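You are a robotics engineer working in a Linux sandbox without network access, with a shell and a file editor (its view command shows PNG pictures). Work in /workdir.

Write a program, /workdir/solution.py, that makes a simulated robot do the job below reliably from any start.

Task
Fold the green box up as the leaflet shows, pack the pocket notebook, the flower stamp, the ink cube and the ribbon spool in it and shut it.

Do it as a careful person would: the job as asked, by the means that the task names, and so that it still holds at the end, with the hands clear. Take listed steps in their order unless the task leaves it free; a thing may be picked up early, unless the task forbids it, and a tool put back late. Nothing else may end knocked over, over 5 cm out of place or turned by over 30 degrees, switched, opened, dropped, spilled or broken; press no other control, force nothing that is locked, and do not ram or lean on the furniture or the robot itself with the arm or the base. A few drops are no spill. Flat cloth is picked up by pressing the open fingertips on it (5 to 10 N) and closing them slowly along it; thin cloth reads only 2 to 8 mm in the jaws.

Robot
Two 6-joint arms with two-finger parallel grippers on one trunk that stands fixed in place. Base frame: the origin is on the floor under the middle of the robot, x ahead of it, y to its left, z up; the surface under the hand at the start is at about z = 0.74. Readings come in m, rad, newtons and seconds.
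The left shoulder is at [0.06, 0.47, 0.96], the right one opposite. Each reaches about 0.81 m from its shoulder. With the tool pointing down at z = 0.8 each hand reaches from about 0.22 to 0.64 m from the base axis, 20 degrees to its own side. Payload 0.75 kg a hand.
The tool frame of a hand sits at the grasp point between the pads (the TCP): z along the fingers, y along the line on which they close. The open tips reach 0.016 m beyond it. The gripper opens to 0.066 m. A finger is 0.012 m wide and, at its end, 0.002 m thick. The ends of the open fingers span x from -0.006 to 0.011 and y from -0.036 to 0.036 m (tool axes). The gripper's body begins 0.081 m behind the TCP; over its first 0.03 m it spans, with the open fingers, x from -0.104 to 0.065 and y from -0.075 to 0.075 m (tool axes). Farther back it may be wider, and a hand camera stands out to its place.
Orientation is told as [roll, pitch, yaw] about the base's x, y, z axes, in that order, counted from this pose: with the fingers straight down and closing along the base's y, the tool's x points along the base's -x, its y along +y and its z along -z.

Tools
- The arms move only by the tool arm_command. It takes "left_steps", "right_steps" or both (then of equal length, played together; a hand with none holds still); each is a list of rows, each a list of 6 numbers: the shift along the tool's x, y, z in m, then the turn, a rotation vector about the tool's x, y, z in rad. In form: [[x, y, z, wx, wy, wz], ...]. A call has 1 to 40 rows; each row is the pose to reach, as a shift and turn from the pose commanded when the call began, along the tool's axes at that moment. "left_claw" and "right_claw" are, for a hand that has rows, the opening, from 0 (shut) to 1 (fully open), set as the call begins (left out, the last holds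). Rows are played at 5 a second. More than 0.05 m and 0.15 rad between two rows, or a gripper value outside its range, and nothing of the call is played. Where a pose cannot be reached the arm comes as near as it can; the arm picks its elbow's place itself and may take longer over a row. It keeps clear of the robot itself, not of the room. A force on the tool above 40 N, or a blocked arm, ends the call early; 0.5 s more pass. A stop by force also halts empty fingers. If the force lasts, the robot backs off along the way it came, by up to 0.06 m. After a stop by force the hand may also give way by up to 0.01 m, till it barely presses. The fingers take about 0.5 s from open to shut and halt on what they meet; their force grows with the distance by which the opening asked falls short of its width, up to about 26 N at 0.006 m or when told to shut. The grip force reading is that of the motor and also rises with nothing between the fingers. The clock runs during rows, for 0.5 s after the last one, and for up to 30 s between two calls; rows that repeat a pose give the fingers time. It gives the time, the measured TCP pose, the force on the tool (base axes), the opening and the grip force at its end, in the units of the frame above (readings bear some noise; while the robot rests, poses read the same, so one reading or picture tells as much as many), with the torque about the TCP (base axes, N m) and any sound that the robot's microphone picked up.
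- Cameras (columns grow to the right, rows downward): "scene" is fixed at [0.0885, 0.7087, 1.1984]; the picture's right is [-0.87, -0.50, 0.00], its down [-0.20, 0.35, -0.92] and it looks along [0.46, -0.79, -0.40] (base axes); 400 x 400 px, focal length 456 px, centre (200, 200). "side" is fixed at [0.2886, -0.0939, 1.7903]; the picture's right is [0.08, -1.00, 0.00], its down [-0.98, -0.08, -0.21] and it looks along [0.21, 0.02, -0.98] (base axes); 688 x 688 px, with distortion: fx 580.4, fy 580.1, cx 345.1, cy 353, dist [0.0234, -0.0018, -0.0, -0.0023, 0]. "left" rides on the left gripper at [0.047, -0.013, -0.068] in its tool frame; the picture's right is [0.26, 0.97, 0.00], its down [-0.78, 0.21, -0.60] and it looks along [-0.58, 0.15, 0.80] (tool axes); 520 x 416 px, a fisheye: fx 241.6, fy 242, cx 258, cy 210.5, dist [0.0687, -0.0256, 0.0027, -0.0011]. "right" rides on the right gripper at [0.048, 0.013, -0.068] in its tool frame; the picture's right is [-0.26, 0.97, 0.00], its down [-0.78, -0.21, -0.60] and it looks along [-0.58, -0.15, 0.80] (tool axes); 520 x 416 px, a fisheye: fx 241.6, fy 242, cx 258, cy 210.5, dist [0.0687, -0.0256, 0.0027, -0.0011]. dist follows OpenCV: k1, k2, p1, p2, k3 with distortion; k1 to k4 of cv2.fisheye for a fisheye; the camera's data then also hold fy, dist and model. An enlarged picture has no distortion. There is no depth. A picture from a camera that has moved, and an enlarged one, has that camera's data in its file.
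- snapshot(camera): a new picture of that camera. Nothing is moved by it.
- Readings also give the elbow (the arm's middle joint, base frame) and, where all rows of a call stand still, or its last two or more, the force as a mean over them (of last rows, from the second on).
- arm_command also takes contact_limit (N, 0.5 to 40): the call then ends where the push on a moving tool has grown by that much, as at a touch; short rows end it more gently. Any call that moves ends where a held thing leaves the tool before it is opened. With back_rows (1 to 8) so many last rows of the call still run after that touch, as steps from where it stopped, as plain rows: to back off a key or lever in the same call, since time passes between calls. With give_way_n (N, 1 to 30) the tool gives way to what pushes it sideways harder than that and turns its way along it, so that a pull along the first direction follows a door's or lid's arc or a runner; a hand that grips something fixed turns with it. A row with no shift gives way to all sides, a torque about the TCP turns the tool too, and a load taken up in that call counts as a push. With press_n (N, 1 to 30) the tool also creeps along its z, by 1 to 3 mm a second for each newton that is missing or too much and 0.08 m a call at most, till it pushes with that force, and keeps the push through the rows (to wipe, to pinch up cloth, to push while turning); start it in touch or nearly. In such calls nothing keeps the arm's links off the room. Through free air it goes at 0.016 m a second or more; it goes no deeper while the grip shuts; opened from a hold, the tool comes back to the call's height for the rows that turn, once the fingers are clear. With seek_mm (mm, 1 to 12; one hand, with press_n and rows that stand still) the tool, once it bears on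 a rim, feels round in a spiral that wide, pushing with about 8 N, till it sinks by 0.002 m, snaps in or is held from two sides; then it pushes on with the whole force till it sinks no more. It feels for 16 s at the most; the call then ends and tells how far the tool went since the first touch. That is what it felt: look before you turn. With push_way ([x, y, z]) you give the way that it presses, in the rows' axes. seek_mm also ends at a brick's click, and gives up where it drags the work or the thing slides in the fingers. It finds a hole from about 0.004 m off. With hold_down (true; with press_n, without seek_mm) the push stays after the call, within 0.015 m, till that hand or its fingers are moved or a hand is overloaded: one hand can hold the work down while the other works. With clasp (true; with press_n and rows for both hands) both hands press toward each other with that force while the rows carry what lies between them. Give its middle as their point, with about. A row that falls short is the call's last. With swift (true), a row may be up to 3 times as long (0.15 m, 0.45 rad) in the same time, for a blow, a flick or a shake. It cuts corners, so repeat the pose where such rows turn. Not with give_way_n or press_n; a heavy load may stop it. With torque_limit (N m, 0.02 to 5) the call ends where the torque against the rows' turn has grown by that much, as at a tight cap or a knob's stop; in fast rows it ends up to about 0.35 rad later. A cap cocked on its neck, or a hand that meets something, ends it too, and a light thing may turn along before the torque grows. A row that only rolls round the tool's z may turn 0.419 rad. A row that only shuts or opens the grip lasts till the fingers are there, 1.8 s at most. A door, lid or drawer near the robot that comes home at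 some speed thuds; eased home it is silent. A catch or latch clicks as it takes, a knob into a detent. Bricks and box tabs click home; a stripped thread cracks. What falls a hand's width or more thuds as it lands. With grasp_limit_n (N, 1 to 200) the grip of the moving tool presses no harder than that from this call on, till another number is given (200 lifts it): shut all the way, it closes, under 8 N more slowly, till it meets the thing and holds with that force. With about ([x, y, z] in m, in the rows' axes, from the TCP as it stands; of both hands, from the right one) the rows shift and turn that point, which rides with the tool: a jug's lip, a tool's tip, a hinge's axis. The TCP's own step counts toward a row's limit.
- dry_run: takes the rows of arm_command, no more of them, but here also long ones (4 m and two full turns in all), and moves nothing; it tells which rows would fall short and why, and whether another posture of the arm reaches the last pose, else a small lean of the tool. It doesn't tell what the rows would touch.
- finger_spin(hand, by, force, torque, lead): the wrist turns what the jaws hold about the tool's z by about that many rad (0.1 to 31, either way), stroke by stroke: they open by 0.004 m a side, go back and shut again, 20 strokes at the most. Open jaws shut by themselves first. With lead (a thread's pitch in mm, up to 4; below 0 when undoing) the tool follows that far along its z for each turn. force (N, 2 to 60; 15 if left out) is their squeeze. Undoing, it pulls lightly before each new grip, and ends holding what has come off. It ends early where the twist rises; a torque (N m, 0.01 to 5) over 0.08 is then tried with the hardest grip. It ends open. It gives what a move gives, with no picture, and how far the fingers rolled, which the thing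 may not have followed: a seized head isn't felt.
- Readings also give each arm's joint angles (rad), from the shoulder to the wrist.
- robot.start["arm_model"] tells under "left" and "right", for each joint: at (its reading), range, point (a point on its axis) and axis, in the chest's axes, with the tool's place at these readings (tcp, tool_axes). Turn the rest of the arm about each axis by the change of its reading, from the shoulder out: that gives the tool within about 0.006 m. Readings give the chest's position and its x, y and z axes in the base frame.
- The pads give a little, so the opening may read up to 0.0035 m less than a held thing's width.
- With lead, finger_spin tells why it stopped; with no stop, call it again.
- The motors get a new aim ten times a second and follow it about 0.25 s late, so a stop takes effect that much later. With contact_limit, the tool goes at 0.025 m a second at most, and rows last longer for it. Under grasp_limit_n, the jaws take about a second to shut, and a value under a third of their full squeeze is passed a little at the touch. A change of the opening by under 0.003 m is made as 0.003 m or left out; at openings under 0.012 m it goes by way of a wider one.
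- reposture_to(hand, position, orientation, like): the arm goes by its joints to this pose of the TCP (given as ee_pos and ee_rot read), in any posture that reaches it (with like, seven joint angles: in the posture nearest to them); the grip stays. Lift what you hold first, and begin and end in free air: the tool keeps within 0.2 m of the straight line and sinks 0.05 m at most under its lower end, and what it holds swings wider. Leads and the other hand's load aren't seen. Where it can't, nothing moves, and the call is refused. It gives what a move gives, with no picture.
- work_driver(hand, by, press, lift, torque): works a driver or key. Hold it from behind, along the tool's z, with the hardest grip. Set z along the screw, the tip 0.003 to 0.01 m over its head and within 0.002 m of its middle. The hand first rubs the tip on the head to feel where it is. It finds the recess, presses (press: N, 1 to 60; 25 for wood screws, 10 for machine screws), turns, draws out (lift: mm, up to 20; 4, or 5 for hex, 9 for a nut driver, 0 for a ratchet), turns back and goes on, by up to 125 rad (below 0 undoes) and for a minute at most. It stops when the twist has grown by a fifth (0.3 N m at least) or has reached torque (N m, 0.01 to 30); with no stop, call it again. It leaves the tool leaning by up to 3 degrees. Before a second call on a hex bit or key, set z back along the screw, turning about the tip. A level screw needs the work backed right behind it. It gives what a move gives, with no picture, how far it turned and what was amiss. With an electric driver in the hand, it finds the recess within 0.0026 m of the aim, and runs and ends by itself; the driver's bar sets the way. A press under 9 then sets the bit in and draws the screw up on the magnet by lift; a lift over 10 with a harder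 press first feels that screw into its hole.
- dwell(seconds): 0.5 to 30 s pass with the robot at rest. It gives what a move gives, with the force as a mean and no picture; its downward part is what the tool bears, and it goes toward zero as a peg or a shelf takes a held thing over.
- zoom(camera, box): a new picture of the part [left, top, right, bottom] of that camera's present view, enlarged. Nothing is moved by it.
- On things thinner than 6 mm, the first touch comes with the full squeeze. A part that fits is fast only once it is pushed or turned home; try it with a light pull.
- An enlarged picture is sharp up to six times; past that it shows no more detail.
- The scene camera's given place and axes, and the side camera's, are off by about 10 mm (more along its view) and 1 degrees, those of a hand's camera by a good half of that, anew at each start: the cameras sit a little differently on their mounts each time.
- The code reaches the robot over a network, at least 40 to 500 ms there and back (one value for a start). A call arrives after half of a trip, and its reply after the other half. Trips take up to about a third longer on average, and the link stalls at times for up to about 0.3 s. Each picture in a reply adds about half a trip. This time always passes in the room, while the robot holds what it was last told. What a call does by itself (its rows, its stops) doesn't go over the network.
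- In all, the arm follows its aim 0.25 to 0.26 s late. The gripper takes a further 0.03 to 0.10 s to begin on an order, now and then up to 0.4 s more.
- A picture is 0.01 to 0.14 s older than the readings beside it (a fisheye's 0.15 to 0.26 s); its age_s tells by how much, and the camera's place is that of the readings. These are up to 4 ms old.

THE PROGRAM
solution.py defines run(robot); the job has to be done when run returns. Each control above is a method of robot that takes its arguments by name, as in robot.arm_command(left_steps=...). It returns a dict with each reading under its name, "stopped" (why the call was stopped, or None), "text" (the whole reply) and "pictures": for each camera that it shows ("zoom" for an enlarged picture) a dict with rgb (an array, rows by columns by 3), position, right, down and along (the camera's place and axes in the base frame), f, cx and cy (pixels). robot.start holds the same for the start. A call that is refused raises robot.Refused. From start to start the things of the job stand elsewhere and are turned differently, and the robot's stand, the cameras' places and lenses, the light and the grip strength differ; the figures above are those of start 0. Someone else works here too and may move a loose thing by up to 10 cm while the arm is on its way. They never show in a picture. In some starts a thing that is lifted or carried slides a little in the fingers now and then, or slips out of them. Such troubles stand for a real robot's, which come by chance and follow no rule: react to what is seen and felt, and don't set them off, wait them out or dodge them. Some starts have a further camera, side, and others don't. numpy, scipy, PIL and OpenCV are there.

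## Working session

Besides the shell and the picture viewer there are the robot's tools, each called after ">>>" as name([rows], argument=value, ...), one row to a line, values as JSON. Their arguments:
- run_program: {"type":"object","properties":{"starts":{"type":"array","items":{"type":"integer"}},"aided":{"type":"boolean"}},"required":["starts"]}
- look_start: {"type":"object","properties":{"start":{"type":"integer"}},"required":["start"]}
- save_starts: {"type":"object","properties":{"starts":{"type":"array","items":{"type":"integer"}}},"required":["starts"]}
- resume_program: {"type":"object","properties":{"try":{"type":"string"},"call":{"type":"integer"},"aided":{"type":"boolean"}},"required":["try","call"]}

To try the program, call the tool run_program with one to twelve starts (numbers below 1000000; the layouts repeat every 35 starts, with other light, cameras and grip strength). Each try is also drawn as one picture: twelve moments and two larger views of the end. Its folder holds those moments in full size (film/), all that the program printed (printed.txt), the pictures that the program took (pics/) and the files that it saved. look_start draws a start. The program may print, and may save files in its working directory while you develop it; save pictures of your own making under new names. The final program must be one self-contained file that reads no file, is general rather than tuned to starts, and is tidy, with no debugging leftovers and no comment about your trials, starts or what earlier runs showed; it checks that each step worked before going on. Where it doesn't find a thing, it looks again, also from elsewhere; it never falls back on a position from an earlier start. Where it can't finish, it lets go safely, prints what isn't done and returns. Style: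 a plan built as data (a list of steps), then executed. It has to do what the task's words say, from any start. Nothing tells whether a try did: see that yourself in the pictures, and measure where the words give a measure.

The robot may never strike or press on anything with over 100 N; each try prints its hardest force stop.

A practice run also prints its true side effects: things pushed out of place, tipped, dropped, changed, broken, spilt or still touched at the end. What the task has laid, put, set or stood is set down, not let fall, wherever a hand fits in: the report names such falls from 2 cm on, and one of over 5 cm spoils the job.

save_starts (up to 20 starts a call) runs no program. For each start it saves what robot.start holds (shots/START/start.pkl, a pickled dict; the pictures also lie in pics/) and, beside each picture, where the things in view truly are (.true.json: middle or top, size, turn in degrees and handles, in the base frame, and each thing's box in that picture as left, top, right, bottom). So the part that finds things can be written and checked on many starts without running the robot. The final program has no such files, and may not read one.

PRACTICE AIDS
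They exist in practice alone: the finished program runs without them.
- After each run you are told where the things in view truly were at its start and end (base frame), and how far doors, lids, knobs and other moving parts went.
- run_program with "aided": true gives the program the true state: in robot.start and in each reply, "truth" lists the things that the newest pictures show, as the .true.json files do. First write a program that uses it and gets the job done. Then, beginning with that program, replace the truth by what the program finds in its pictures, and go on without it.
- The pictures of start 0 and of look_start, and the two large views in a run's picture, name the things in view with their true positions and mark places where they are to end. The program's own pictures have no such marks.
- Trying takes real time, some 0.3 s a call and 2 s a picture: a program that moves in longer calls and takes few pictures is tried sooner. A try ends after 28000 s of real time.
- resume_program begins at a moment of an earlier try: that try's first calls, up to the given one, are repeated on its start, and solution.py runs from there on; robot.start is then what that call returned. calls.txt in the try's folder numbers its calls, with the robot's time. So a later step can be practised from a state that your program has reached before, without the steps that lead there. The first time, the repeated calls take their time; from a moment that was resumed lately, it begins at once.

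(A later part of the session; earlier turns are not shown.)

```bash
cd /workdir; cat src/i_run.py; cat dev/h.py
```

```text
# ---------------------------------------------------------------- the plan

Step = namedtuple("Step", "title action arguments watch done")
FAIR, GOOD, TRIES = 0.35, 0.55, 5


def stands(name, low, high=180):
    return lambda work: low <= work.box.angle[name] <= high


def locked(work):
    angle = work.box.angle
    return 83 <= angle["front wall"] <= 97 and (work.clicks >= 2 or angle["wall top"] + angle["inner wall"] > 165)


def shut(work):
    angle = work.box.angle
    return angle["back wall"] + angle["lid"] > 174 and angle["lid"] > 82


def crease_steps(name, goal, low, high):
    return [Step(f"lift the {name}", "stand_up", [name], [name], stands(name, 45)),
            Step(f"fold the {name}", "lay_over", [name, goal], CARRIED[name], stands(name, low, high))]


def ear_step(side, end, goal, high):
    name = f"{side} {end} ear"
    return Step(f"turn in the {name}", "turn_ear", [name, goal], [f"{side} side", name], stands(name, 72, high))


LOCK = Step("lock the inner wall", "roll_front", [], FRONT_WALLS, locked)
PLAN = [
    Step("find the box and the things", "survey", [], None, lambda work: work.calibrated),
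    Step("slide the blank to the middle", "centre", [], None, lambda work: work.near(next(work.stations()))),
    *crease_steps("left side", 94, 88, 101),
    *crease_steps("right side", 94, 88, 101),
    *[ear_step(side, end, goal, high) for end, goal, high in (("front", 85, 97), ("back", 87, 100)) for side in ("left", "right")],
    Step("lift the front wall", "lift_front", [], FRONT_WALLS,
         lambda work: sum(work.box.angle[name] for name in FRONT_WALLS) > 15),
    Step("raise the front wall", "raise_front", [], FRONT_WALLS, stands("front wall", 35)),
    LOCK,
    Step("fold the back wall up", "raise_back", [90], ["front wall", *LID], stands("back wall", 28)),
    Step("lay the lid back on the table", "lay_back", [], LID, lambda work: sum(map(work.box.angle.get, LID)) < 8),
    *crease_steps("left lid wing", 93, 90.5, 98),
    *crease_steps("right lid wing", 93, 90.5, 98),
    *crease_steps("lid flap", 82, 76, 86),
    Step("raise the lid again", "raise_back", [82], ["front wall", *LID], stands("back wall", 26)),
    *[Step(f"pack the {name}", "pack", [name], [], lambda work, name=name: work.in_box(name)) for name in THINGS],
    Step("shut the lid", "shut_lid", [], LID, shut),
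]


class Rehearsal(Packer):
    """Goes through a step in thought, to learn how well it fits and which things lie in its way."""

    def __init__(self, work, ignored=()):
        vars(self).update(copy.deepcopy({name: value for name, value in vars(work).items() if name not in ("robot", "cameras")}))
        self.worst, self.ignored, self.brushed = 1.0, set(ignored), set()
        for hand in self.hands:
            hand.goal = hand.read = self.rest(hand)

    def rate(self, action, arguments):
        try:
            getattr(self, action)(*arguments)
        except Trouble:
            self.worst = -1.0
        return self

    def assume(self, place):
        """Takes the box, with what is in it, to be at a place."""
        motion = place @ inverse(self.box.place)
        self.things.update({name: motion @ self.things[name] for name in filter(self.in_box, self.things)})
        self.box.place = place
        self.brush_past([self.box], self.ignored)

    def play(self, postures, pushes=None, widths=None, **options):
        for hand, q in postures.items():
            balls = hand.balls(np.array(q), max(hand.width, (widths or {}).get(hand, 0)))
            self.brushed |= {name for name in self.ignored if block_gap(thing_block(name, self.things[name]), *balls).min() < 12}
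            hand.goal = hand.read = q[-1]
            hand.width = (widths or {}).get(hand, hand.width)

    def in_the_way(self, name):
        self.brushed.add(name)

    def skip(self, *arguments, **options):
        return 0

    call = anchor = look = read_box = box_views = check_box = see_thing = skip

    @staticmethod
    def gripping(hand, low, high):
        return True


class Worker(Packer):
    """Carries the plan out."""

    def stations(self):
        """Places for the box on the table and clear of the leaflet; the handiest come first."""
        side = self.box.side()
        spots = itertools.product(range(335, 490, 25), range(-140, 50, 30), (0, -12, 12))
        for x, y, yaw in sorted(spots, key=lambda s: abs(s[0] - 412) / 15 + abs(s[1] + 78) / 25 + abs(s[2]) / 5):
            place = shift(x, side * y, self.box.place[2, 3]) @ turn(2, 90 + side * (yaw - 90))
            if inset(self.table, carry(place, OUTLINE["base"])).min() > 5 and self.leaflet_gap(self.box.moved(place)) > 25:
                yield place

    def near(self, place):
        return np.abs(apart(self.box.place, place) / np.repeat([15, 0.09], 3)).max() < 1

    def loose(self):
        return [name for name in self.things if not self.in_box(name)]

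    def clear(self, names):
        for name in sorted(names, key=lambda name: -abs(self.things[name][1, 3])):
            self.put_aside(name)

    def bring(self, place):
        """Slides the box to a place, after putting aside what lies in its way."""
        self.clear(Rehearsal(self, self.loose()).rate("slide", [place]).brushed)
        self.slide(place)
        self.look()

    def centre(self):
        self.seek([name for name in THINGS if name not in self.things])
        self.bring(next(self.stations()))

    def make_room(self, step):
        """Moves the box and the loose things, if need be, till the hands fit well for a step."""
        for _ in range(3):
            best = Rehearsal(self).rate(step.action, step.arguments)
            if best.worst >= FAIR:
                return
            best, others = (best.worst + 0.1, None, ()), set(self.loose()) - set(step.arguments)
            for place in [None, *itertools.islice(self.stations(), 80)]:
                trial = Rehearsal(self, others)
                if place is not None:
                    trial.assume(place)
                trial.rate(step.action, step.arguments)
                if trial.worst > best[0] and (place is None or Rehearsal(self, self.loose()).rate("slide", [place]).worst > -1):
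                    best = trial.worst, place, trial.brushed
                if best[0] >= GOOD:
                    break
            _, place, names = best
            if place is None and not names:
                return
            self.clear(names)
            if place is not None:
                self.bring(place)

    def let_go(self):
        """Sets down what is held, opens the jaws and draws the hands back from the work."""
        for hand in sorted(self.hands, key=lambda hand: np.linalg.norm(hand.push)):
            hand.reset(hand.read, hand.sent)
            if hand.load and hand.width > 20:
                with suppress(Trouble):
                    self.move(hand, raised(hand.at(), TABLE + GRIP_HEIGHT - hand.at()[2, 3]), step=5, contact_limit=8)
            hand.load = None
            for step in (np.eye(4), shift(0, 0, -45)) if hand.at()[2, 3] < TABLE + 190 else ():
                with suppress(Trouble):
                    self.move(hand, hand.at(hand.goal) @ step, width=min(hand.width + 7 * (hand.width > 1), OPEN), hold=2,
                              grasp_limit_n=200)
            with suppress(Trouble):
                self.anchor(hand)
        self.park()

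    def perform(self, step):
        """Tries a step till it is done; tells whether it is."""
        troubled = False
        for tries_left in range(TRIES, -1, -1):
            try:
                if troubled:
                    self.let_go()
                    if self.calibrated:
                        self.look(step.watch or [])
                        self.seek([name for name in THINGS if name not in self.things])
                troubled = False
                if step.done(self) or not tries_left:
                    break
                if step.watch is not None:
                    self.make_room(step)
                getattr(self, step.action)(*step.arguments)
                if step.watch is not None:
                    self.look(step.watch)
            except Trouble as trouble:
                print(f"While trying to {step.title}: {trouble}.")
                troubled = True
        return not troubled and step.done(self)

    def carry_out(self, steps):
        """Goes through the steps, and back to the lock if that springs open; returns those left undone."""
        relapses = 0
        while steps and relapses < 3 and self.perform(steps[0]):
            steps = steps[1:]
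            if LOCK not in steps and not LOCK.done(self):
                print("The front wall has sprung open.")
                steps, relapses = PLAN[PLAN.index(LOCK):], relapses + 1
        with suppress(Trouble):
            self.let_go()
        return steps


def run(robot):
    undone = Worker(robot).carry_out(PLAN)
    print("Not done: " + ", ".join(step.title for step in undone) if undone else "The box is folded, packed and shut.")
import pickle,sys,os,traceback,time,glob,json
for _f in sorted(glob.glob('/workdir/src/[a-z]_*.py')): exec(compile(open(_f).read(),os.path.basename(_f),'exec'))
np.set_printoptions(precision=1,suppress=True,linewidth=200)
def short(n): return n if n=='lid' else ''.join(w[0] for w in n.split())
def fmt(x):
    if isinstance(x,Choice): return f'{x.hand.name[0]} {x.score:.2f} '+','.join(f'{k[:2]}={v}' for k,v in x.options.items())
    if isinstance(x,float): return f'{x:.1f}'
    return str(x)
def pl(T): return f'({T[0,3]:.0f},{T[1,3]:.0f},{heading(T):.1f})'
def truth_box(truth,box):
    ang={k.replace('green box ',''):t['now'] for k,t in truth.items() if 'now' in t}; b=truth.get('green box',{}); A=[];W=[]
    tb=box.folded(ang); tb.place=np.eye(4)
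    if b: A.append([0,0,0.]); W.append(b['centre'])
    for n in ang:
        p=PANELS[n].parent
        while p in ang: p=PANELS[p].parent
        if p=='base' and 'ear' not in n and 'wing' not in n: A.append(tb.crease(n)[:3,3]); W.append(truth['green box '+n]['pivot'])
    place=None
    if len(A)>2:
        A=np.array(A)[:,:2]; W=np.array(W)[:,:2]*1e3; a=A-A.mean(0); w=W-W.mean(0); yaw=np.arctan2((a[:,0]*w[:,1]-a[:,1]*w[:,0]).sum(),(a*w).sum())
        place=pose(np.r_[W.mean(0)-about(2,yaw)[:2,:2]@A.mean(0),741.4],about(2,yaw))
    return ang,place
def find_state(robot,resume):
    """resume: (run,call) or a list of such; the one whose readings match robot.start"""
    best=[]
    for run,call in ([resume] if isinstance(resume,tuple) else resume):
        for f in glob.glob(f'/workdir/runs/{run:03d}_start*/state_{call}.pkl'):
            S=pickle.load(open(f,'rb')); best.append((sum(np.abs(h.reading-tool_reading(robot.start,h.name)).sum() for h in S['hands']),f))
    return min(best)[1]
class Dev(Worker):
    n=0; gauge=np.eye(4); cap=3600
    def __init__(s,robot,resume=None):
        s.t0=time.time()
        if resume:
            f=find_state(robot,resume); print('resumed',f)
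            vars(s).update(pickle.load(open(f,'rb'))); s.robot=robot; s.t0=time.time()
            for k in('aims','last_sense'): vars(s).setdefault(k,{})
            s.cameras=pickle.load(open(os.path.dirname(f)+'/cams.pkl','rb')); pickle.dump(s.cameras,open('cams.pkl','wb'))
            return
        super().__init__(robot); s.n=0; s.truth={}; s.fresh={}; s.clock=0; s.pics=0
        pickle.dump(s.cameras,open('cams.pkl','wb'))
    def keep(s):
        pickle.dump({k:v for k,v in vars(s).items() if k not in('robot','cameras')},open(f'state_{s.n}.pkl','wb'))
    def call(s,control,**k):
        if s.clock>s.cap: raise RuntimeError('time cap')
        s.n+=1; r=super().call(control,**k); s.clock=r.get('clock',s.clock)
        if control in('zoom','snapshot'): s.pics+=1
        else: s.fresh={}
        for t in (r.get('truth') or []): s.truth[t['name']]=t; s.fresh[t['name']]=t
        if control not in('zoom','snapshot') and s.box is not None:
            fr=sys._getframe(1); st=[]
            while fr and len(st)<2:
                if fr.f_code.co_name not in('send','play','move','move_both','stay','wait','ease','call') and not fr.f_code.co_filename.endswith('h.py') or fr.f_code.co_filename=='e_watch.py': st.append(f'{fr.f_code.co_name}:{fr.f_lineno}')
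                fr=fr.f_back
            B=inverse(s.box.place); o=f'{s.n} {s.clock:.0f}s {"<".join(st)}'
            for h in s.hands:
                T=B@h.at(); G=B@h.at(h.goal)
                if T[2,3]<200: o+=f' | {h.name[0]}{"*" if h.name+"_steps" in k else ""} {np.round(T[:3,3])} m{np.round(T[:3,3]-G[:3,3])} F{np.round(B[:3,:3]@h.force)} w{h.width:.0f} g{h.squeeze:.0f}'
            open('trace.txt','a').write(re.sub(r' +',' ',o.replace('. ',' ').replace('.]',']').replace('-0 ','0 ').replace('-0]','0]')).replace('[ ','[')+'\n')
        STD=('clock','chest','stops so far')+tuple(h+k for h in ('left','right') for k in ('_ee_','_force','_wrist','_width','_gripper','_joint','_elbow',' joints allow'))
        ex=[l for l in r['text'].split('\n') if not l.startswith(STD) and 'mean force' not in l]
        if ex and control not in('zoom','snapshot'): print('  TEXT',s.n,' '.join(ex).replace('; the commanded pose is now the measured one','')[:150])
        return r
    def choose(s,c):
        print('  way',s.n,fmt(c[0])); return super().choose(c)
    def stamp(s): return f'[{s.n} p{s.pics} {s.clock:.0f}s real {time.time()-s.t0:.0f} cpu {time.process_time():.0f}]'
    def report(s,tag,names=()):
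        ang,place=truth_box(s.fresh,s.box); e=''
        if place is not None and tag=='survey': s.gauge=s.box.place@inverse(place)
        if place is not None: d=apart(s.gauge@place,s.box.place); e=f'err({d[0]:.1f},{d[1]:.1f},{np.degrees(d[5]):.1f})'
        print(' ',tag,s.n,pl(s.box.place),e,' '.join(f'{short(k)}={v:.0f}'+(f'/{ang[k]:.0f}' if k in ang else '') for k,v in s.box.angle.items() if k in names or abs(v-ang.get(k,v))>2.5))
    def read_box(s,views,names,*a):
        small=[{k:(v if k!='rgb' else (v*1.).astype(np.float16)) for k,v in vars(w).items() if k in('place','model','dist','focal','centre','rgb')} for w in views]
        pickle.dump((small,s.box.place,s.box.angle,list(names),a,truth_box(s.fresh,s.box)),open(f'look_{s.n}.pkl','wb'))
        try: super().read_box(views,names,*a)
        finally: s.report('look',names)
    def note_things(s,views,names,*a):
        m=super().note_things(views,names,*a); o=[]
        for n in names:
            if n in m: o.append(short(n)+' missing'); continue
            t=s.fresh.get(n) or s.truth.get(n); T=inverse(s.gauge)@s.things[n]
            o.append(short(n)+pl(T)+(f' err({T[0,3]-1e3*t["centre"][0]:.1f},{T[1,3]-1e3*t["centre"][1]:.1f},{wrap(heading(T)-t["yaw"],THINGS[n].period):.0f})' if t else ''))
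        if len(views)==1: print('  things',s.n,' '.join(o))
        return m
    def where(s,hand,T=None,tag=''):
        T=s.box.place if T is None else T; print(f'  {tag} {hand.name[0]} tip',(inverse(T)@hand.at())[:3,3],'miss',s.miss(hand),'F',hand.force,f'w {hand.width:.1f} g {hand.squeeze}')
    probe=None
    def play(s,postures,*a,**k):
        try: super().play(postures,*a,**k)
        finally:
            if s.probe: s.peek(postures)
    def peek(s,hands):
        s.picture('side' if 'side' in s.corrections else 'scene',np.concatenate([carry(s.box.panel(n),OUTLINE[n]) for n in s.probe])); s.pics-=1
        ang,place=truth_box(s.fresh,s.box); C=s.box.crease(s.probe[0]); o=f'   {s.n} '+(pl(s.gauge@place) if place is not None else '')+' '+' '.join(f'{short(k)}={ang[k]:.0f}' for k in s.probe if k in ang)
        for h in hands:
            T=inverse(C)@h.at(); G=inverse(C)@h.at(h.goal); o+=f' {h.name[0]} {np.round(T[:3,3])} miss{np.round(T[:3,3]-G[:3,3])} F{np.round(C[:3,:3].T@h.force)} w{h.width:.0f} g{h.squeeze:.0f}'
        print(o.replace('. ',' ').replace('.]',']').replace('  ',' '))
    def survey(s):
        super().survey(); s.fresh=s.truth; s.report('survey'); print('  table',s.table.min(0),'leaflet',pl(s.leaflet.frame),list(s.corrections),{short(k):pl(v) for k,v in s.things.items()})
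    def perform(s,step):
        s.step=PLAN.index(step); s.keep(); print(f'#{s.step}',step.title,s.stamp(),flush=True); return super().perform(step)
    def slide(s,goal): print('  slide',pl(goal)); super().slide(goal)
    def put_aside(s,name): print('  aside',name); super().put_aside(name)
def whole(first=None,last=None):
    def go(b):
        if last is None:
            left=b.carry_out(PLAN[getattr(b,'step',0) if first is None else first:]); print('GAVE UP '+left[0].title if left else 'ALL DONE'); return
        for st in PLAN[getattr(b,'step',0) if first is None else first:last]:
            if not b.perform(st): print('GAVE UP',st.title); break
        b.step+=1; b.let_go()
    return go
def trial(fn,resume=None,quiet=False):
    def run(robot):
        out=sys.stdout
        if quiet: sys.stdout=open('log.txt','w',buffering=1)
        b=Dev(robot,resume)
        try: fn(b)
        except Exception: traceback.print_exc(limit=-4,file=sys.stdout)
        b.keep(); print('end',b.stamp()); sys.stdout=out
    return run
```

```bash
cd /workdir; for s in 12 24; do echo == $s; cut -c1-220 runs/111_start$s/log.txt | head -70; done; echo == 32; grep -n '^#2[2-6]' runs/111_start32/log.txt; sed -n '/^#22/,$p' runs/111_start32/log.txt | cut -c1-220
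```

```text
== 12
#0 find the box and the things [0 p0 0s real 0 cpu 1]
  survey 79 (328,12,26.6) err(-0.0,0.0,-0.0) 
  table [ 150. -760.] leaflet (530,-60,0.0) ['scene', 'side'] {'pn': '(344,405,-147.0)', 'rs': '(350,-251,26.6)', 'fs': '(443,262,-177.0)', 'ic': '(475,-256,163.5)'}
#1 slide the blank to the middle [79 p26 177s real 267 cpu 39]
  aside flower stamp
  way 81 l 0.97 go=0,si=180,le=0,fl=1
  things 84 fs(435,271,179.3) err(-0.1,1.5,-2)
  things 97 fs(390,504,-176.2) err(0.8,2.8,2)
  aside ink cube
  way 97 r 0.97 go=0,si=270,le=0,fl=0
  things 103 ic(475,-248,72.8) err(1.0,0.8,1)
  things 116 ic(382,-496,2.3) err(0.9,0.2,1)
  aside ribbon spool
  way 116 r 0.97 go=0,si=15,le=0,fl=1
  things 119 rs(349,-246,27.5) err(0.0,0.3,5)
  things 133 rs(486,-495,27.5) err(0.3,0.6,2)
  slide (360,-80,0.0)
While trying to slide the blank to the middle: no posture reaches the work.
  look 147 (329,12,26.6) err(0.5,-0.2,-0.1) 
  slide (360,-80,0.0)
While trying to slide the blank to the middle: no posture reaches the work.
  look 167 (328,12,26.6) err(0.5,0.2,-0.1) 
  slide (360,-80,0.0)
While trying to slide the blank to the middle: no posture reaches the work.
  look 187 (328,12,26.6) err(0.4,-0.3,-0.1) 
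  slide (360,-80,0.0)
While trying to slide the blank to the middle: no posture reaches the work.
  look 207 (328,12,26.6) err(-0.0,0.1,-0.1) 
  slide (360,-80,0.0)
While trying to slide the blank to the middle: no posture reaches the work.
  look 227 (328,12,26.6) err(0.4,-0.0,-0.1) 
GAVE UP slide the blank to the middle
end [237 p72 533s real 461 cpu 54]
== 24
#0 find the box and the things [0 p0 0s real 0 cpu 1]
  TEXT 33 left hand out of reach, approached as far as the arm can: row 2 (row 2: the arm would meet the robot's body; short by 0.005 m and 0.07 rad)
While trying to find the box and the things: the arm fell short of its goal.
  TEXT 35 left hand out of reach, approached as far as the arm can: row 3 (row 3: the arm would meet the robot's body; short by 0.012 m and 0.0 rad)
  TEXT 65 left hand out of reach, approached as far as the arm can: row 2 (row 2: the arm would meet the robot's body; short by 0.005 m and 0.07 rad)
While trying to find the box and the things: the arm fell short of its goal.
  TEXT 67 left hand out of reach, approached as far as the arm can: row 3 (row 3: the arm would meet the robot's body; short by 0.013 m and 0.0 rad)
  TEXT 97 left hand out of reach, approached as far as the arm can: row 2 (row 2: the arm would meet the robot's body; short by 0.004 m and 0.07 rad)
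While trying to find the box and the things: the arm fell short of its goal.
  TEXT 99 left hand out of reach, approached as far as the arm can: row 3 (row 3: the arm would meet the robot's body; short by 0.009 m and 0.0 rad)
  TEXT 128 left hand out of reach, approached as far as the arm can: row 40 (row 40: the arm would meet the robot's body; short by 0.004 m and 0.105 rad)
While trying to find the box and the things: the arm fell short of its goal.
  TEXT 130 left hand out of reach, approached as far as the arm can: row 1 (row 1: the arm would meet the robot's body; short by 0.013 m and 0.017 rad)
  TEXT 163 left hand out of reach, approached as far as the arm can: row 2 (row 2: the arm would meet the robot's body; short by 0.004 m and 0.07 rad)
While trying to find the box and the things: the arm fell short of its goal.
  TEXT 165 left hand out of reach, approached as far as the arm can: row 2 (row 2: the arm would meet the robot's body; short by 0.004 m and 0.0 rad)
GAVE UP find the box and the things
end [171 p42 417s real 388 cpu 61]
== 32
131:#22 pack the pocket notebook [1101 p260 2059s real 1754 cpu 235]
139:#23 pack the ribbon spool [1149 p273 2153s real 1818 cpu 245]
144:#24 pack the flower stamp [1178 p279 2209s real 1852 cpu 249]
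#22 pack the pocket notebook [1101 p260 2059s real 1754 cpu 235]
  slide (410,-50,0.0)
  way 1101 r 1.00 wa=left side,al=0,le=0,fl=0
  look 1122 (410,-51,-0.1) err(0.2,-0.1,0.1) wt=88/80 iw=94/99
  way 1122 l 0.70 go=0,si=0,le=15,fl=1
  things 1127 pn(597,553,74.9) err(-0.1,1.4,-0)
  things 1141 pn(413,-11,89.9) err(1.7,0.8,-1)
  look 1149 (410,-51,-0.2) err(-0.0,0.3,0.0) fw=92/90 wt=88/80 iw=94/99
#23 pack the ribbon spool [1149 p273 2153s real 1818 cpu 245]
  way 1149 r 0.96 go=0,si=345,le=0,fl=1
  things 1154 rs(378,-501,-0.3) err(0.4,-1.0,1)
  things 1170 rs(410,-78,-0.3) err(0.3,-0.5,4)
  look 1178 (410,-51,-0.2) err(-0.1,0.3,-0.0) wt=88/80 iw=94/99
#24 pack the flower stamp [1178 p279 2209s real 1852 cpu 249]
  slide (360,40,12.0)
  way 1178 r 1.00 wa=left side,al=0,le=0,fl=0
  look 1199 (358,40,11.5) err(-0.2,0.6,-0.2) wt=88/80 iw=94/100
  way 1199 l 0.02 go=0,si=180,le=-25,fl=0
  things 1204 fs(688,295,26.9) err(0.5,-0.5,-1)
  things 1216 fs(307,7,-168.1) err(-3.8,-0.9,-1)
  look 1224 (359,40,11.5) err(-0.0,0.1,-0.1) wt=87/80 iw=94/100
  way 1224 r 0.48 go=0,si=90,le=0,fl=1
  things 1229 fs(312,9,-76.6) err(1.2,1.2,0)
  things 1248 fs(313,5,-168.1) err(0.6,1.0,1)
  look 1256 (358,38,12.0) err(-0.1,0.4,-0.1) wt=87/80 iw=94/100
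  way 1256 l 0.35 go=0,si=270,le=0,fl=1
  things 1261 fs(312,5,11.9) err(0.4,0.9,1)
  things 1275 fs(312,2,-168.1) err(0.2,0.5,-0)
  look 1283 (358,38,12.0) err(0.1,0.5,-0.1) wt=87/80 iw=94/100
  aside flower stamp
While trying to pack the flower stamp: no grip takes the flower stamp where it belongs.
  look 1299 (358,38,11.9) err(-0.1,0.2,-0.1) wt=87/80 iw=94/100 lid=6/3
  aside flower stamp
While trying to pack the flower stamp: no grip takes the flower stamp where it belongs.
  look 1317 (358,38,12.0) err(-0.3,0.5,-0.1) wt=87/80 iw=94/100 lid=6/3
GAVE UP pack the flower stamp
end [1327 p316 2518s real 2094 cpu 328]
```

```bash
cd /workdir; cat src/c_see.py
```

```text
# ---------------------------------------------------------------- pictures

TABLE = 740.0
Edges = namedtuple("Edges", "owner points normals targets sigmas")


def blurred(image, sigma):
    return cv2.GaussianBlur(image.astype(np.float32), (0, 0), sigma)


def disc(radius):
    return cv2.getStructuringElement(cv2.MORPH_ELLIPSE, (2 * radius + 1, 2 * radius + 1))


def table_colour(picture):
    """The colour of the table round the largest green patch, as gains that average 1."""
    rgb = blurred(picture["rgb"], 1) + 6
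    green = (rgb[..., 1] > 1.2 * rgb[..., 0]) & (rgb[..., 1] > 1.08 * rgb[..., 2])
    count, labels, stats, _ = cv2.connectedComponentsWithStats(green.astype(np.uint8))
    if count < 2 or stats[1:, 4].max() < 300:
        return None
    patch = (labels == 1 + stats[1:, 4].argmax()).astype(np.uint8)
    ring = rgb[cv2.dilate(patch, disc(14)) > cv2.dilate(patch, disc(4))]
    ring = ring[ring[:, 1] > 1.25 * np.median(rgb[patch > 0, 1])]
    return np.median(ring / ring.mean(1, keepdims=True), 0) if len(ring) > 50 else None


class View:
    """A picture, balanced so that the table is grey, and the place of its camera."""

    def __init__(self, picture, place, white):
        self.place, self.model, self.dist = place, picture.get("model"), picture.get("dist")
        self.focal = np.array([picture["f"], picture.get("fy", picture["f"])])
        self.centre = np.array([picture["cx"], picture["cy"]]) - 0.5
        self.rgb = picture["rgb"] / np.float32(white)
        red, green, blue = np.moveaxis(self.rgb, -1, 0)
        self.green = green - red - 3 * np.maximum(blue - 1.1 * green, 0)
        light = blurred(green, 0.8)
        share = blurred(self.green, 0.8) / (light + 8)
        card = share > 0.17
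        dark = ~card & (light < (0.95 * np.percentile(light[card], 70) if card.sum() > 200 else 0))
        dark &= blurred(red - green, 0.8) < 0.08 * light + 4
        robot = cv2.morphologyEx(dark.astype(np.uint8), cv2.MORPH_OPEN, disc(3))
        self.known = 1 - cv2.dilate(robot, disc(2)).astype(np.float32)
        self.card = np.clip((share - 0.16) / 0.1, -1, 1) * self.known

    def coloured(self, hue, saturation):
        hues, saturations, values = np.moveaxis(cv2.cvtColor(blurred(self.rgb, 0.6), cv2.COLOR_RGB2HSV), -1, 0)
        return ((np.abs(wrap(hues - hue)) < 13) & (saturations > saturation) & (values > 25)).astype(np.float32)

    def grey(self):
        """1 where the picture has the table's colour, -1 where it shows something else, 0 on the robot."""
        saturations = cv2.cvtColor(blurred(self.rgb, 1.5) + 4, cv2.COLOR_RGB2HSV)[..., 1]
        return np.where(saturations < 0.075, 1, -1) * self.known

    def project(self, points):
        x, y, z = np.moveaxis(carry(inverse(self.place), points), -1, 0)
        if self.model == "fisheye":
            off = np.hypot(x, y) + 1e-9
            angle = np.minimum(np.arctan2(off, z), 1.5)
            scale = angle * np.polyval([*self.dist[::-1], 1], angle ** 2) / off
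            x, y = x * scale, y * scale
        else:
            x, y = x / np.maximum(z, 1e-3), y / np.maximum(z, 1e-3)
            if self.dist is not None:
                k1, k2, p1, p2, k3 = self.dist
                r2 = np.minimum(x * x + y * y, 2)
                scale = np.polyval([k3, k2, k1, 1], r2)
                x, y = (x * scale + 2 * p1 * x * y + p2 * (r2 + 2 * x * x),
                        y * scale + 2 * p2 * x * y + p1 * (r2 + 2 * y * y))
        return np.stack([x, y], -1) * self.focal + self.centre

    def sample(self, image, points):
        """The image's values where the points show; 0 for those out of the picture."""
        u, v = np.moveaxis(self.project(points), -1, 0)
        return map_coordinates(image, [v, u], order=1)

    def pixel(self, points):
        """The size of a pixel at the points."""
        return np.linalg.norm(points - self.place[:3, 3], axis=-1) / self.focal[0]


def grid(xs, ys, z):
    return np.stack(np.broadcast_arrays(xs[:, None], ys, z), -1).astype(float)


def search(views, points, weights, around, reach, swing, step=5.0, swing_step=3.0):
    """The pose on the table, near around, at which the weighted points show greenest, and its score."""
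    cells = np.ceil(np.array(reach) / step).astype(int)
    rim = int(np.linalg.norm(points[:, :2], axis=1).max() / step) + 2
    xs, ys = (around[i, 3] + step * np.arange(-cells[i] - rim, cells[i] + rim + 1) for i in (0, 1))
    heights, layer = np.unique(np.round(points[:, 2] / step), return_inverse=True)
    maps = [sum(view.sample(view.card, grid(xs, ys, around[2, 3] + step * height)) for view in views)
            for height in heights]
    best = -np.inf, None
    for yaw in heading(around) + np.arange(-swing, swing + 0.01, swing_step):
        corners = np.round(carry(turn(2, yaw), points)[:, :2] / step).astype(int) + rim
        scores = sum(weight * maps[k][i:i + 2 * cells[0] + 1, j:j + 2 * cells[1] + 1]
                     for (i, j), k, weight in zip(corners, layer, weights))
        i, j = np.unravel_index(scores.argmax(), scores.shape)
        if scores[i, j] > best[0]:
            best = scores[i, j], shift(xs[rim + i], ys[rim + j], around[2, 3]) @ turn(2, yaw)
    return best[1], best[0] / np.abs(weights).sum()


# ---------------------------------------------------------------- seeing the box

def sides(outline):
    return list(zip(outline, np.roll(outline, -1, 0)))


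def bounding_planes(name):
    """Normals, offsets and whether it is green, for each face of a panel. The cut edges are brown."""
    hull = cv2.convexHull(OUTLINE[name][:, :2].astype(np.float32))[:, 0]
    faces = [(0, 0, side, CARD / 2, 1) for side in (-1, 1)]
    for a, b in sides(hull):
        normal = unit(np.array([b[1] - a[1], a[0] - b[0]]))
        middle = carry(CREASE[name], [*(a + b) / 2, 0])
        joined = [n for n in CREASED if name in (n, PANELS[n].parent) and abs(carry(inverse(CREASE[n]), middle)[1]) < 0.1
                  and np.hypot(*(b - a)) < 1.4 * BREADTH[n] + 12]
        faces.append((*normal, 0, normal @ a, bool(joined)))
    return np.array(faces, np.float32)


def rim_points(name, gap=5):
    """Points along the outline of both faces of a panel, and the outline's direction there."""
    found = [(a + unit(b - a) * along + side * Z * CARD / 2, unit(b - a))
             for a, b in sides(OUTLINE[name]) for side in (-1, 1)
             for along in np.arange(3, np.linalg.norm(b - a) - 2.5, gap)]
    return np.moveaxis(np.array(found), 1, 0)


def face_points(name, gap=13):
    low, high = OUTLINE[name].min(0), OUTLINE[name].max(0)
    points = grid(*[np.linspace(low[i] + 2, high[i] - 2, int((high[i] - low[i]) / gap) + 2) for i in (0, 1)], 0)
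    points = points.reshape(-1, 3)
    return points[(points @ FACES[name][:, :3].T < FACES[name][:, 3]).all(1)]


FACES = {name: bounding_planes(name) for name in PANELS}
RIMS = {name: rim_points(name) for name in PANELS}
SPOTS = {name: face_points(name) for name in PANELS}
CARRIED = {name: [name] for name in PANELS}
for _name in reversed(CREASED):
    CARRIED[PANELS[_name].parent] += CARRIED[_name]


def cast(box, eye, points, names=PANELS):
    """For the rays from eye through the points: how far on each meets the box (1 at its point), and if on green."""
    rays = (points - eye).reshape(-1, 3).astype(np.float32)
    depth, green = np.full(len(rays), np.inf, np.float32), np.zeros(len(rays), np.float32)
    for name in names:
        T, faces = box.panel(name), FACES[name]
        normals = (faces[:, :3] @ T[:3, :3].T).astype(np.float32)
        slope = normals @ rays.T + np.float32(1e-9)
        reach = (faces[:, 3] - normals @ (eye - T[:3, 3])).astype(np.float32)[:, None] / slope
        entries = np.where(slope < 0, reach, 0)
        entry = entries.max(0)
        hit = np.flatnonzero((entry > 0) & (entry < np.minimum(depth, np.where(slope > 0, reach, np.inf).min(0))))
        depth[hit], green[hit] = entry[hit], faces[entries[:, hit].argmax(0), 4]
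    return depth.reshape(points.shape[:-1]), green.reshape(points.shape[:-1])


def match(view, image, known, points, normals, expected, step, least):
    """Finds where, along its normal, the image runs like expected(spots) near each point."""
    stride = step * view.pixel(points)
    spots = points[:, None] + np.arange(-14, 15)[:, None] * (stride[:, None] * normals)[:, None]
    pattern = gaussian_filter1d(expected(spots[:, 5:-5]), 1.6, axis=1, mode="nearest")[:, 3:-3]
    pattern = pattern - pattern.mean(1, keepdims=True)
    seen = sliding_window_view(view.sample(blurred(image, max(1.5 * step - 0.5, 0.3)), spots), 13, 1)
    clear = sliding_window_view(view.sample(known, spots), 13, 1).min(-1) > 0.5
    seen = seen - seen.mean(-1, keepdims=True)
    power, overlap = (pattern ** 2).sum(1)[:, None] + 1e-3, (seen * pattern[:, None]).sum(-1)
    likeness = overlap / np.sqrt(power * ((seen ** 2).sum(-1) + 1e-3))
    peaks = ((overlap >= np.maximum(np.roll(overlap, 1, 1), np.roll(overlap, -1, 1))) & clear & (likeness > 0.75)
             & (overlap > least * power))[:, 1:-1]
    best = 1 + (peaks * (overlap * likeness ** 2)[:, 1:-1] / (1 + (np.arange(-7, 8) / 7) ** 2)).argmax(1)
    before, at, after = (likeness[np.arange(len(points)), best + k] for k in (-1, 0, 1))
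    offset = best - 8 + np.clip((after - before) / np.maximum(4 * at - 2 * before - 2 * after, 1e-4), -1, 1)
    good = peaks.any(1) & (power[:, 0] > 0.25)
    return good, points + (offset * stride)[:, None] * normals, stride


def box_edges(view, box, step):
    """Measures in a view those edges of the box at which green should end; also names the panels of all it tried."""
    eye = view.place[:3, 3]
    owner = np.concatenate([[name] * RIMS[name].shape[1] for name in PANELS])
    points = np.concatenate([carry(box.panel(name), RIMS[name][0]) for name in PANELS])
    along = np.concatenate([RIMS[name][1] @ box.panel(name)[:3, :3].T for name in PANELS])
    normals = np.cross(unit(points - eye), along)
    keep = (np.linalg.norm(normals, axis=1) > 0.35) & (view.sample(view.known, points) > 0)
    owner, points, normals = owner[keep], points[keep], unit(normals[keep])
    depth, green = cast(box, eye, points[:, None] + np.array([-0.05, 0.05])[:, None] * normals[:, None])
    keep = (green[:, 0] != green[:, 1]) & (np.abs(depth.min(1) - 1) * np.linalg.norm(points - eye, axis=1) < 1.5)
    owner, points, normals = owner[keep], points[keep], normals[keep]
    if not len(points):
        return Edges(owner, points, normals, points, np.zeros(0)), owner
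    good, targets, stride = match(view, view.green, view.known, points, normals,
                                  lambda spots: cast(box, eye, spots)[1], step, 6)
    return Edges(owner[good], points[good], normals[good], targets[good], stride[good] + 0.15), owner


def camera_slopes(view, edges):
    """How each edge's miss grows with a nudge of the camera."""
    R = view.place[:3, :3]
    return -np.c_[edges.normals @ R, np.cross(edges.points - view.place[:3, 3], edges.normals) @ R]


def misses(edges):
    return ((edges.points - edges.targets) * edges.normals).sum(1)


def robust_step(slopes, miss, sigmas, moved, spreads):
    """The change that best removes the misses, held back by the spreads; also its information and the weights."""
    slopes, miss, change = slopes / sigmas[:, None], miss / sigmas, np.zeros(len(spreads))
    for tolerance in (8, 5, 3, 2, 1.4, 1, 1):
        weights = 1 / (1 + ((miss + slopes @ change) / tolerance) ** 2) ** 2
        information = slopes.T @ (slopes * weights[:, None]) / 3
        change = -np.linalg.solve(information + np.diag(spreads ** -2.0),
                                  slopes.T @ (weights * miss) / 3 + moved / spreads ** 2)
    return change, information, weights


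def place_camera(view, given, measure, steps, spreads):
    """Moves a view's camera till the edges that measure(step) finds fit; returns their information and number."""
    for step in steps:
        edges = measure(step)
        change, information, weights = robust_step(camera_slopes(view, edges), misses(edges), edges.sigmas,
                                                   apart(given, view.place), np.repeat(spreads, 3))
        view.place = view.place @ nudge(change)
    return information, weights.sum()


def place_on_blank(view, blank, reach, swing):
    """Corrects a view's camera by the flat blank."""
    seen, _ = search([view], *blank_pattern(), blank.place, (reach, reach), swing)
    given, view.place = view.place, blank.place @ inverse(seen) @ view.place
    return place_camera(view, given, lambda step: box_edges(view, blank, step)[0], (4, 3, 2, 1.2, 0.7, 0.7), (15, 0.05))


def blank_pattern(gap=14):
    """Points on and round the flat blank: 1 for green, -1 for not."""
    points = grid(np.arange(-161, 162, gap), np.arange(-210, 350, gap), CARD / 2).reshape(-1, 3)
    return points, 2 * cast(Box(np.eye(4)), 1e5 * Z, points)[1] - 1


def find_place(views, box, reach, swing):
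    points = np.concatenate([carry(inverse(box.place) @ box.panel(name), SPOTS[name]) for name in PANELS])
    box.place, _ = search(views, points, np.ones(len(points)), box.place, (reach, reach), swing, 4.0, 2.0)


def find_angles(views, box, ranges):
    """Sets a crease, and some of those beyond it, to the mix of angles that explains the green in the views best."""
    name = next(iter(ranges))
    boxes = [box.folded(dict(zip(ranges, angles))) for angles in itertools.product(*ranges.values())]
    corners = np.concatenate([carry(other.panel(n), OUTLINE[n]) for other in boxes for n in CARRIED[name]])
    middle, scores = corners.mean(0), np.zeros(len(boxes))
    for view in views:
        eye = view.place[:3, 3]
        if (middle - eye) @ view.place[:3, 2] < 40:
            continue
        flat = (corners - eye) * (np.linalg.norm(middle - eye) / ((corners - eye) @ unit(middle - eye)))[:, None]
        axes = np.linalg.svd(flat - flat.mean(0), full_matrices=False)[2]
        local = flat @ axes.T
        gap = max(1.3, np.sqrt(np.ptp(local[:, 0]) * np.ptp(local[:, 1]) / 9000))
        points = grid(*[np.arange(local[:, i].min() - 3, local[:, i].max() + 3, gap) for i in (0, 1)], local[0, 2])
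        points = points.reshape(-1, 3)
        points = (points + gap * np.random.default_rng(0).uniform(-0.5, 0.5, points.shape) * [1, 1, 0]) @ axes + eye
        card = view.sample(view.card, points)
        points, card = points[card != 0], card[card != 0]
        behind, green = cast(box, eye, points, [n for n in PANELS if n not in CARRIED[name]])
        for i, other in enumerate(boxes):
            depth, own = cast(other, eye, points, CARRIED[name])
            scores[i] += gap ** 2 * (np.where(depth < behind, own, green) @ card)
    box.angle = boxes[scores.argmax()].angle


def fit_box(views, box, spreads, steps=(2, 1.2, 0.7, 0.7)):
    """Fits place and angles to the edges; returns for each panel how many edge points fit and how many should."""
    prior = np.r_[15, 15, 5, [spreads.get(name, 1.5) for name in CREASED],
                  np.repeat([(0.4, 7e-4 + 2e-6 * np.linalg.norm((view.place - box.place)[:3, 3])) for view in views], 3)]
    moved, own, views = np.zeros(len(prior)), 3 + len(CREASED), [copy.copy(view) for view in views]
    for step in steps:
        found, tried = zip(*[box_edges(view, box, step) for view in views])
        edges = Edges(*map(np.concatenate, zip(*found)))
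        turning = [np.cross(T[:3, axis], edges.points - T[:3, 3]) * np.isin(edges.owner, CARRIED[name])[:, None]
                   for T, axis, name in [(box.place, 2, "base")] + [(box.crease(n), 0, n) for n in CREASED]]
        slopes = np.c_[edges.normals[:, :2], np.radians((np.array(turning) * edges.normals).sum(-1)).T,
                       block_diag(*[camera_slopes(view, part) for view, part in zip(views, found)])]
        change, _, weights = robust_step(slopes, misses(edges), edges.sigmas, moved, prior)
        moved += change
        box.place = shift(*change[:2], 0) @ box.place @ turn(2, change[2])
        box.angle.update({name: box.angle[name] + d for name, d in zip(CREASED, change[3:own])})
        for view, d in zip(views, change[own:].reshape(-1, 6)):
            view.place = view.place @ nudge(d)
    tried = np.concatenate(tried)
    return {name: np.array([(weights[edges.owner == name] > 0.25).sum(), (tried == name).sum()]) for name in PANELS}


def explain(views, box, names, reach, chains=()):
    """Fits the box to the views, searching the named creases and first the chains of creases anew.

    Returns how many edge points fit, how many should, and the panels that do not fit.
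    """
    find_place(views, box, reach, reach / 4)
    for ranges in chains * 2:
        find_angles(views, box, ranges)
        find_place(views, box, reach, reach / 4)
    for _ in range(3):
        fit_box(views, box, dict.fromkeys(names, 10), (3, 1.5))
        for name in names + names[:-1]:
            find_angles(views, box, {name: np.arange(-70 if "ear" in name else -2, 126, 2.0)})
        tally = fit_box(views, box, dict.fromkeys(names, 6))
        unexplained = [name for name in CREASED if tally[name][1] > 30 and tally[name][0] < 0.25 * tally[name][1]]
        if set(unexplained) <= set(names):
            break
        names = [name for name in CREASED if name in names + unexplained]
    return *sum(tally.values()), unexplained


# ---------------------------------------------------------------- seeing the rest

# A thing looks alike when turned by its period; so many corners of its foot have its colour.
# Its slot is its place in the box, where the jaws hold it along the slot's x.
Kind = namedtuple("Kind", "size period corners hue saturation slot")
THINGS = {"pocket notebook": Kind(np.array([55, 85, 16]), 180, 2, 223, 0.36, shift(0, 37, CARD / 2) @ turn(2, 90)),
          "ribbon spool": Kind(np.array([46, 46, 18]), 15, 24, 256, 0.22, shift(0, -26, CARD / 2)),
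          "flower stamp": Kind(np.array([38, 38, 20]), 90, 4, 25, 0.17, shift(50, -24, CARD / 2) @ turn(2, 90)),
          "ink cube": Kind(np.array([34, 34, 20]), 90, 4, -4, 0.28, shift(-51, -24, CARD / 2) @ turn(2, 90))}
AREA = (130, 860), (-760, 760)
LEAFLET_LEAN = turn(1, 30)
# The leaflet's figures: to the left of its middle, up from its foot, half width and half height.
FIGURES = [(149, 51, 44, 30), (23, 52, 52, 35), (-128, 48, 35, 35),
           *[(y, up, 46, 22) for y in (149, 50, -50, -152) for up in (137, 223)]]


def ring(count):
    angles = np.arange(count) * 360 / count
    return np.c_[cos(angles), sin(angles)]


def find_leaflet(views):
    """The leaning leaflet as a block, found by its green figures; None if no view shows it."""
    spots = [((0, y + size * wide * a, up + size * high * b), weight * high / 35)
             for y, up, wide, high in FIGURES for size, weight in ((0.55, 1), (1.35, -1)) for a, b in ring(8)]
    points, weights = map(np.array, zip(*spots))
    foot, score = search(views, carry(LEAFLET_LEAN, points), weights, shift(620, 0, TABLE), (220, 520), 36, 6.0)
    if score > 0.35:
        return Block("leaflet", foot @ LEAFLET_LEAN, np.array([-4, -216, 0]), np.array([150, 216, 315]))


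def find_table(views, gap=5):
    """The corners of the part of the table's top that the views show."""
    points = grid(*[np.arange(*span, gap) for span in AREA], TABLE)
    votes = sum(view.sample(view.grey(), points) for view in views)
    top = cv2.morphologyEx((votes > 0.5).astype(np.uint8), cv2.MORPH_OPEN, disc(2))
    _, labels, stats, _ = cv2.connectedComponentsWithStats(top)
    top = (top > 0) & (stats[labels, 4] * gap ** 2 > 15000)
    if not top.any():
        raise Trouble("the table is not in view")
    return cv2.convexHull(points[top][:, :2].astype(np.float32))[:, 0].astype(float)


def inset(corners, points):
    """How far the points lie inside a convex outline whose corners run anticlockwise."""
    along = unit(np.roll(corners, -1, 0) - corners)
    inward = np.c_[-along[:, 1], along[:, 0]]
    return (points[..., :2] @ inward.T - (corners * inward).sum(1)).min(-1)


def footprint(name):
    kind = THINGS[name]
    return (ring(24) if kind.corners > 4 else np.array([(1, -1), (1, 1), (-1, 1), (-1, -1)])) * kind.size[:2] / 2


def thing_block(name, place):
    size = THINGS[name].size
    return Block(name, place, size * [-0.5, -0.5, 0], size * [0.5, 0.5, 1])


def find_thing(view, name, table, area=AREA, gap=2.0):
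    """The patch of a thing's colour that best has its shape: the doubt in mm, and its place."""
    kind, eye, ways = THINGS[name], view.place[:3, 3], ring(36)
    points = grid(*[np.arange(*span, gap) for span in area], TABLE + kind.size[2])
    mask = view.sample(view.coloured(kind.hue, kind.saturation), points) > 0.5
    mask[mask] = inset(table, points[mask]) > 3
    yaws = np.radians(np.arange(0, 360, 1.5))
    top = footprint(name) @ np.swapaxes(about(2, yaws)[:, :2, :2], 1, 2)
    best = np.inf, None
    for outline in cv2.findContours(mask.astype(np.uint8), cv2.RETR_EXTERNAL, cv2.CHAIN_APPROX_SIMPLE)[0]:
        rim = points[outline[:, 0, 1], outline[:, 0, 0]]
        if cv2.contourArea(cv2.convexHull(outline)) * gap ** 2 < 0.5 * kind.size[0] * kind.size[1]:
            continue
        foot = (top + (eye[:2] - rim[:, :2].mean(0) - top) * kind.size[2] / (eye[2] - TABLE))[:, :kind.corners]
        beyond = (rim[:, :2] @ ways.T).max(0) - (np.concatenate([top, foot], 1) @ ways.T).max(1)
        centres = 2 * beyond @ ways / len(ways)
        rest = beyond - centres @ ways.T - np.clip(beyond.mean(1, keepdims=True), -2.5, 1)
        doubts = np.sqrt((rest ** 2).mean(1)) + view.pixel(rim[0]) / 2
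        i = doubts.argmin()
        if doubts[i] < best[0]:
            best = doubts[i], pose(np.r_[centres[i], TABLE], about(2, yaws[i]))
    return best


# ---------------------------------------------------------------- calibrating

def finger_edges(view, image, width, step):
    """Measures the outline of the dark fingers in a view whose place is given in the tool's frame."""
    points, along, inside = [], [], []
    for side in (-1, 1):
        inner, outer = np.array([-1.25, width / 2, 16]), np.array([8.3, width / 2 + 2.7, 16])
        for start, way, lengths in ((inner, X, np.linspace(2.4, 7.2, 5)),
                                    (inner, np.array([-0.35, 0.095, -1]), np.linspace(2, 50, 16)),
                                    (outer, np.array([0.215, 0.398, -1]), np.linspace(2, 30, 12))):
            points += [(start + length * way) * [1, side, 1] for length in lengths]
            along += [way * [1, side, 1]] * len(lengths)
            inside += [np.array([2, side * (width / 2 + 4), 0])] * len(lengths)
    points = np.array(points)
    normals = unit(np.cross(points - view.place[:3, 3], along))
    normals *= np.sign(((points - inside) * normals).sum(1))[:, None]
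    bright = np.tile(np.clip(np.arange(-9, 10) + 0.5, 0, 1), (len(points), 1))
    good, targets, stride = match(view, image, np.ones_like(image), points, normals, lambda spots: bright, step, 25)
    return Edges(None, points[good], normals[good], targets[good], stride[good] + 0.1)


def whitening(information, floor):
    """The matrix that turns a miss of a measured pose into standard deviations."""
    doubt = np.linalg.inv(information + np.diag(np.repeat([100, 0.3], 3) ** -2.0)) + np.diag(np.repeat(floor, 3) ** 2)
    return np.linalg.cholesky(np.linalg.inv(doubt)).T


def see_fingers(hand, views):
    """The place of a hand's camera by its fingers, and the whitening of that."""
    view = copy.copy(views[0])
    view.place, image = hand.given_mount, np.percentile([v.rgb[..., 1] for v in views], 75, axis=0)
    information, count = place_camera(view, view.place, lambda step: finger_edges(view, image, hand.width, step),
                                      (4, 4, 3, 2, 1.2, 0.7, 0.7), (4, 0.01))
    if count < 25:
        raise Trouble(f"the {hand.name} camera does not show its fingers")
    return view.place, whitening(information, (0.15, 0.001))


def fit_arms(hands, blank, sightings, fingers):
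    """Fits the joints' offsets, the shoulders, the cameras' mounts and the blank's place to where the cameras were.

    A sighting is a hand, its posture, its camera's pose in the blank's frame and the whitening of that.
    Returns each sighting's miss in standard deviations.
    """
    first = blank.place
    spreads = np.r_[40, 40, 6, np.tile([0.04] * 6 + [6] * 3 + [0.01, 0.01, 1e-4] + [4] * 3 + [0.01] * 3, 2)]

    def errors(scaled):
        x = scaled * spreads
        blank.place = shift(*x[:2], 0) @ first @ turn(2, x[2])
        for hand, own in zip(hands, x[3:].reshape(2, 18)):
            hand.offsets, hand.mount = own[:6], hand.given_mount @ nudge(own[12:])
            hand.base = pose(hand.shoulder) @ nudge(own[6:12]) @ pose(-hand.shoulder)
        return np.array([white @ apart(blank.place @ seen, hand.camera(q)) for hand, q, seen, white in sightings]
                        + [white @ apart(seen, hand.mount) for hand, (seen, white) in zip(hands, fingers)])

    scaled, weights = np.zeros(len(spreads)), np.ones(len(sightings) + 2)
    for tolerance in (30, 10, 5, 3, 3):
        miss = errors(scaled)
        slopes = np.stack([(errors(scaled + 1e-3 * e) - miss) / 1e-3 for e in np.eye(len(scaled))], -1)
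        for _ in range(4):
            weighted = (slopes * weights[:, None, None]).reshape(-1, len(scaled))
            change = -np.linalg.solve(weighted.T @ slopes.reshape(-1, len(scaled)) + np.eye(len(scaled)),
                                      weighted.T @ miss.ravel() + scaled)
            weights = 1 / (1 + ((miss + slopes @ change) ** 2).mean(1) / tolerance ** 2) ** 2
        scaled += change
    return np.sqrt((errors(scaled) ** 2).mean(1))[:-2]
```

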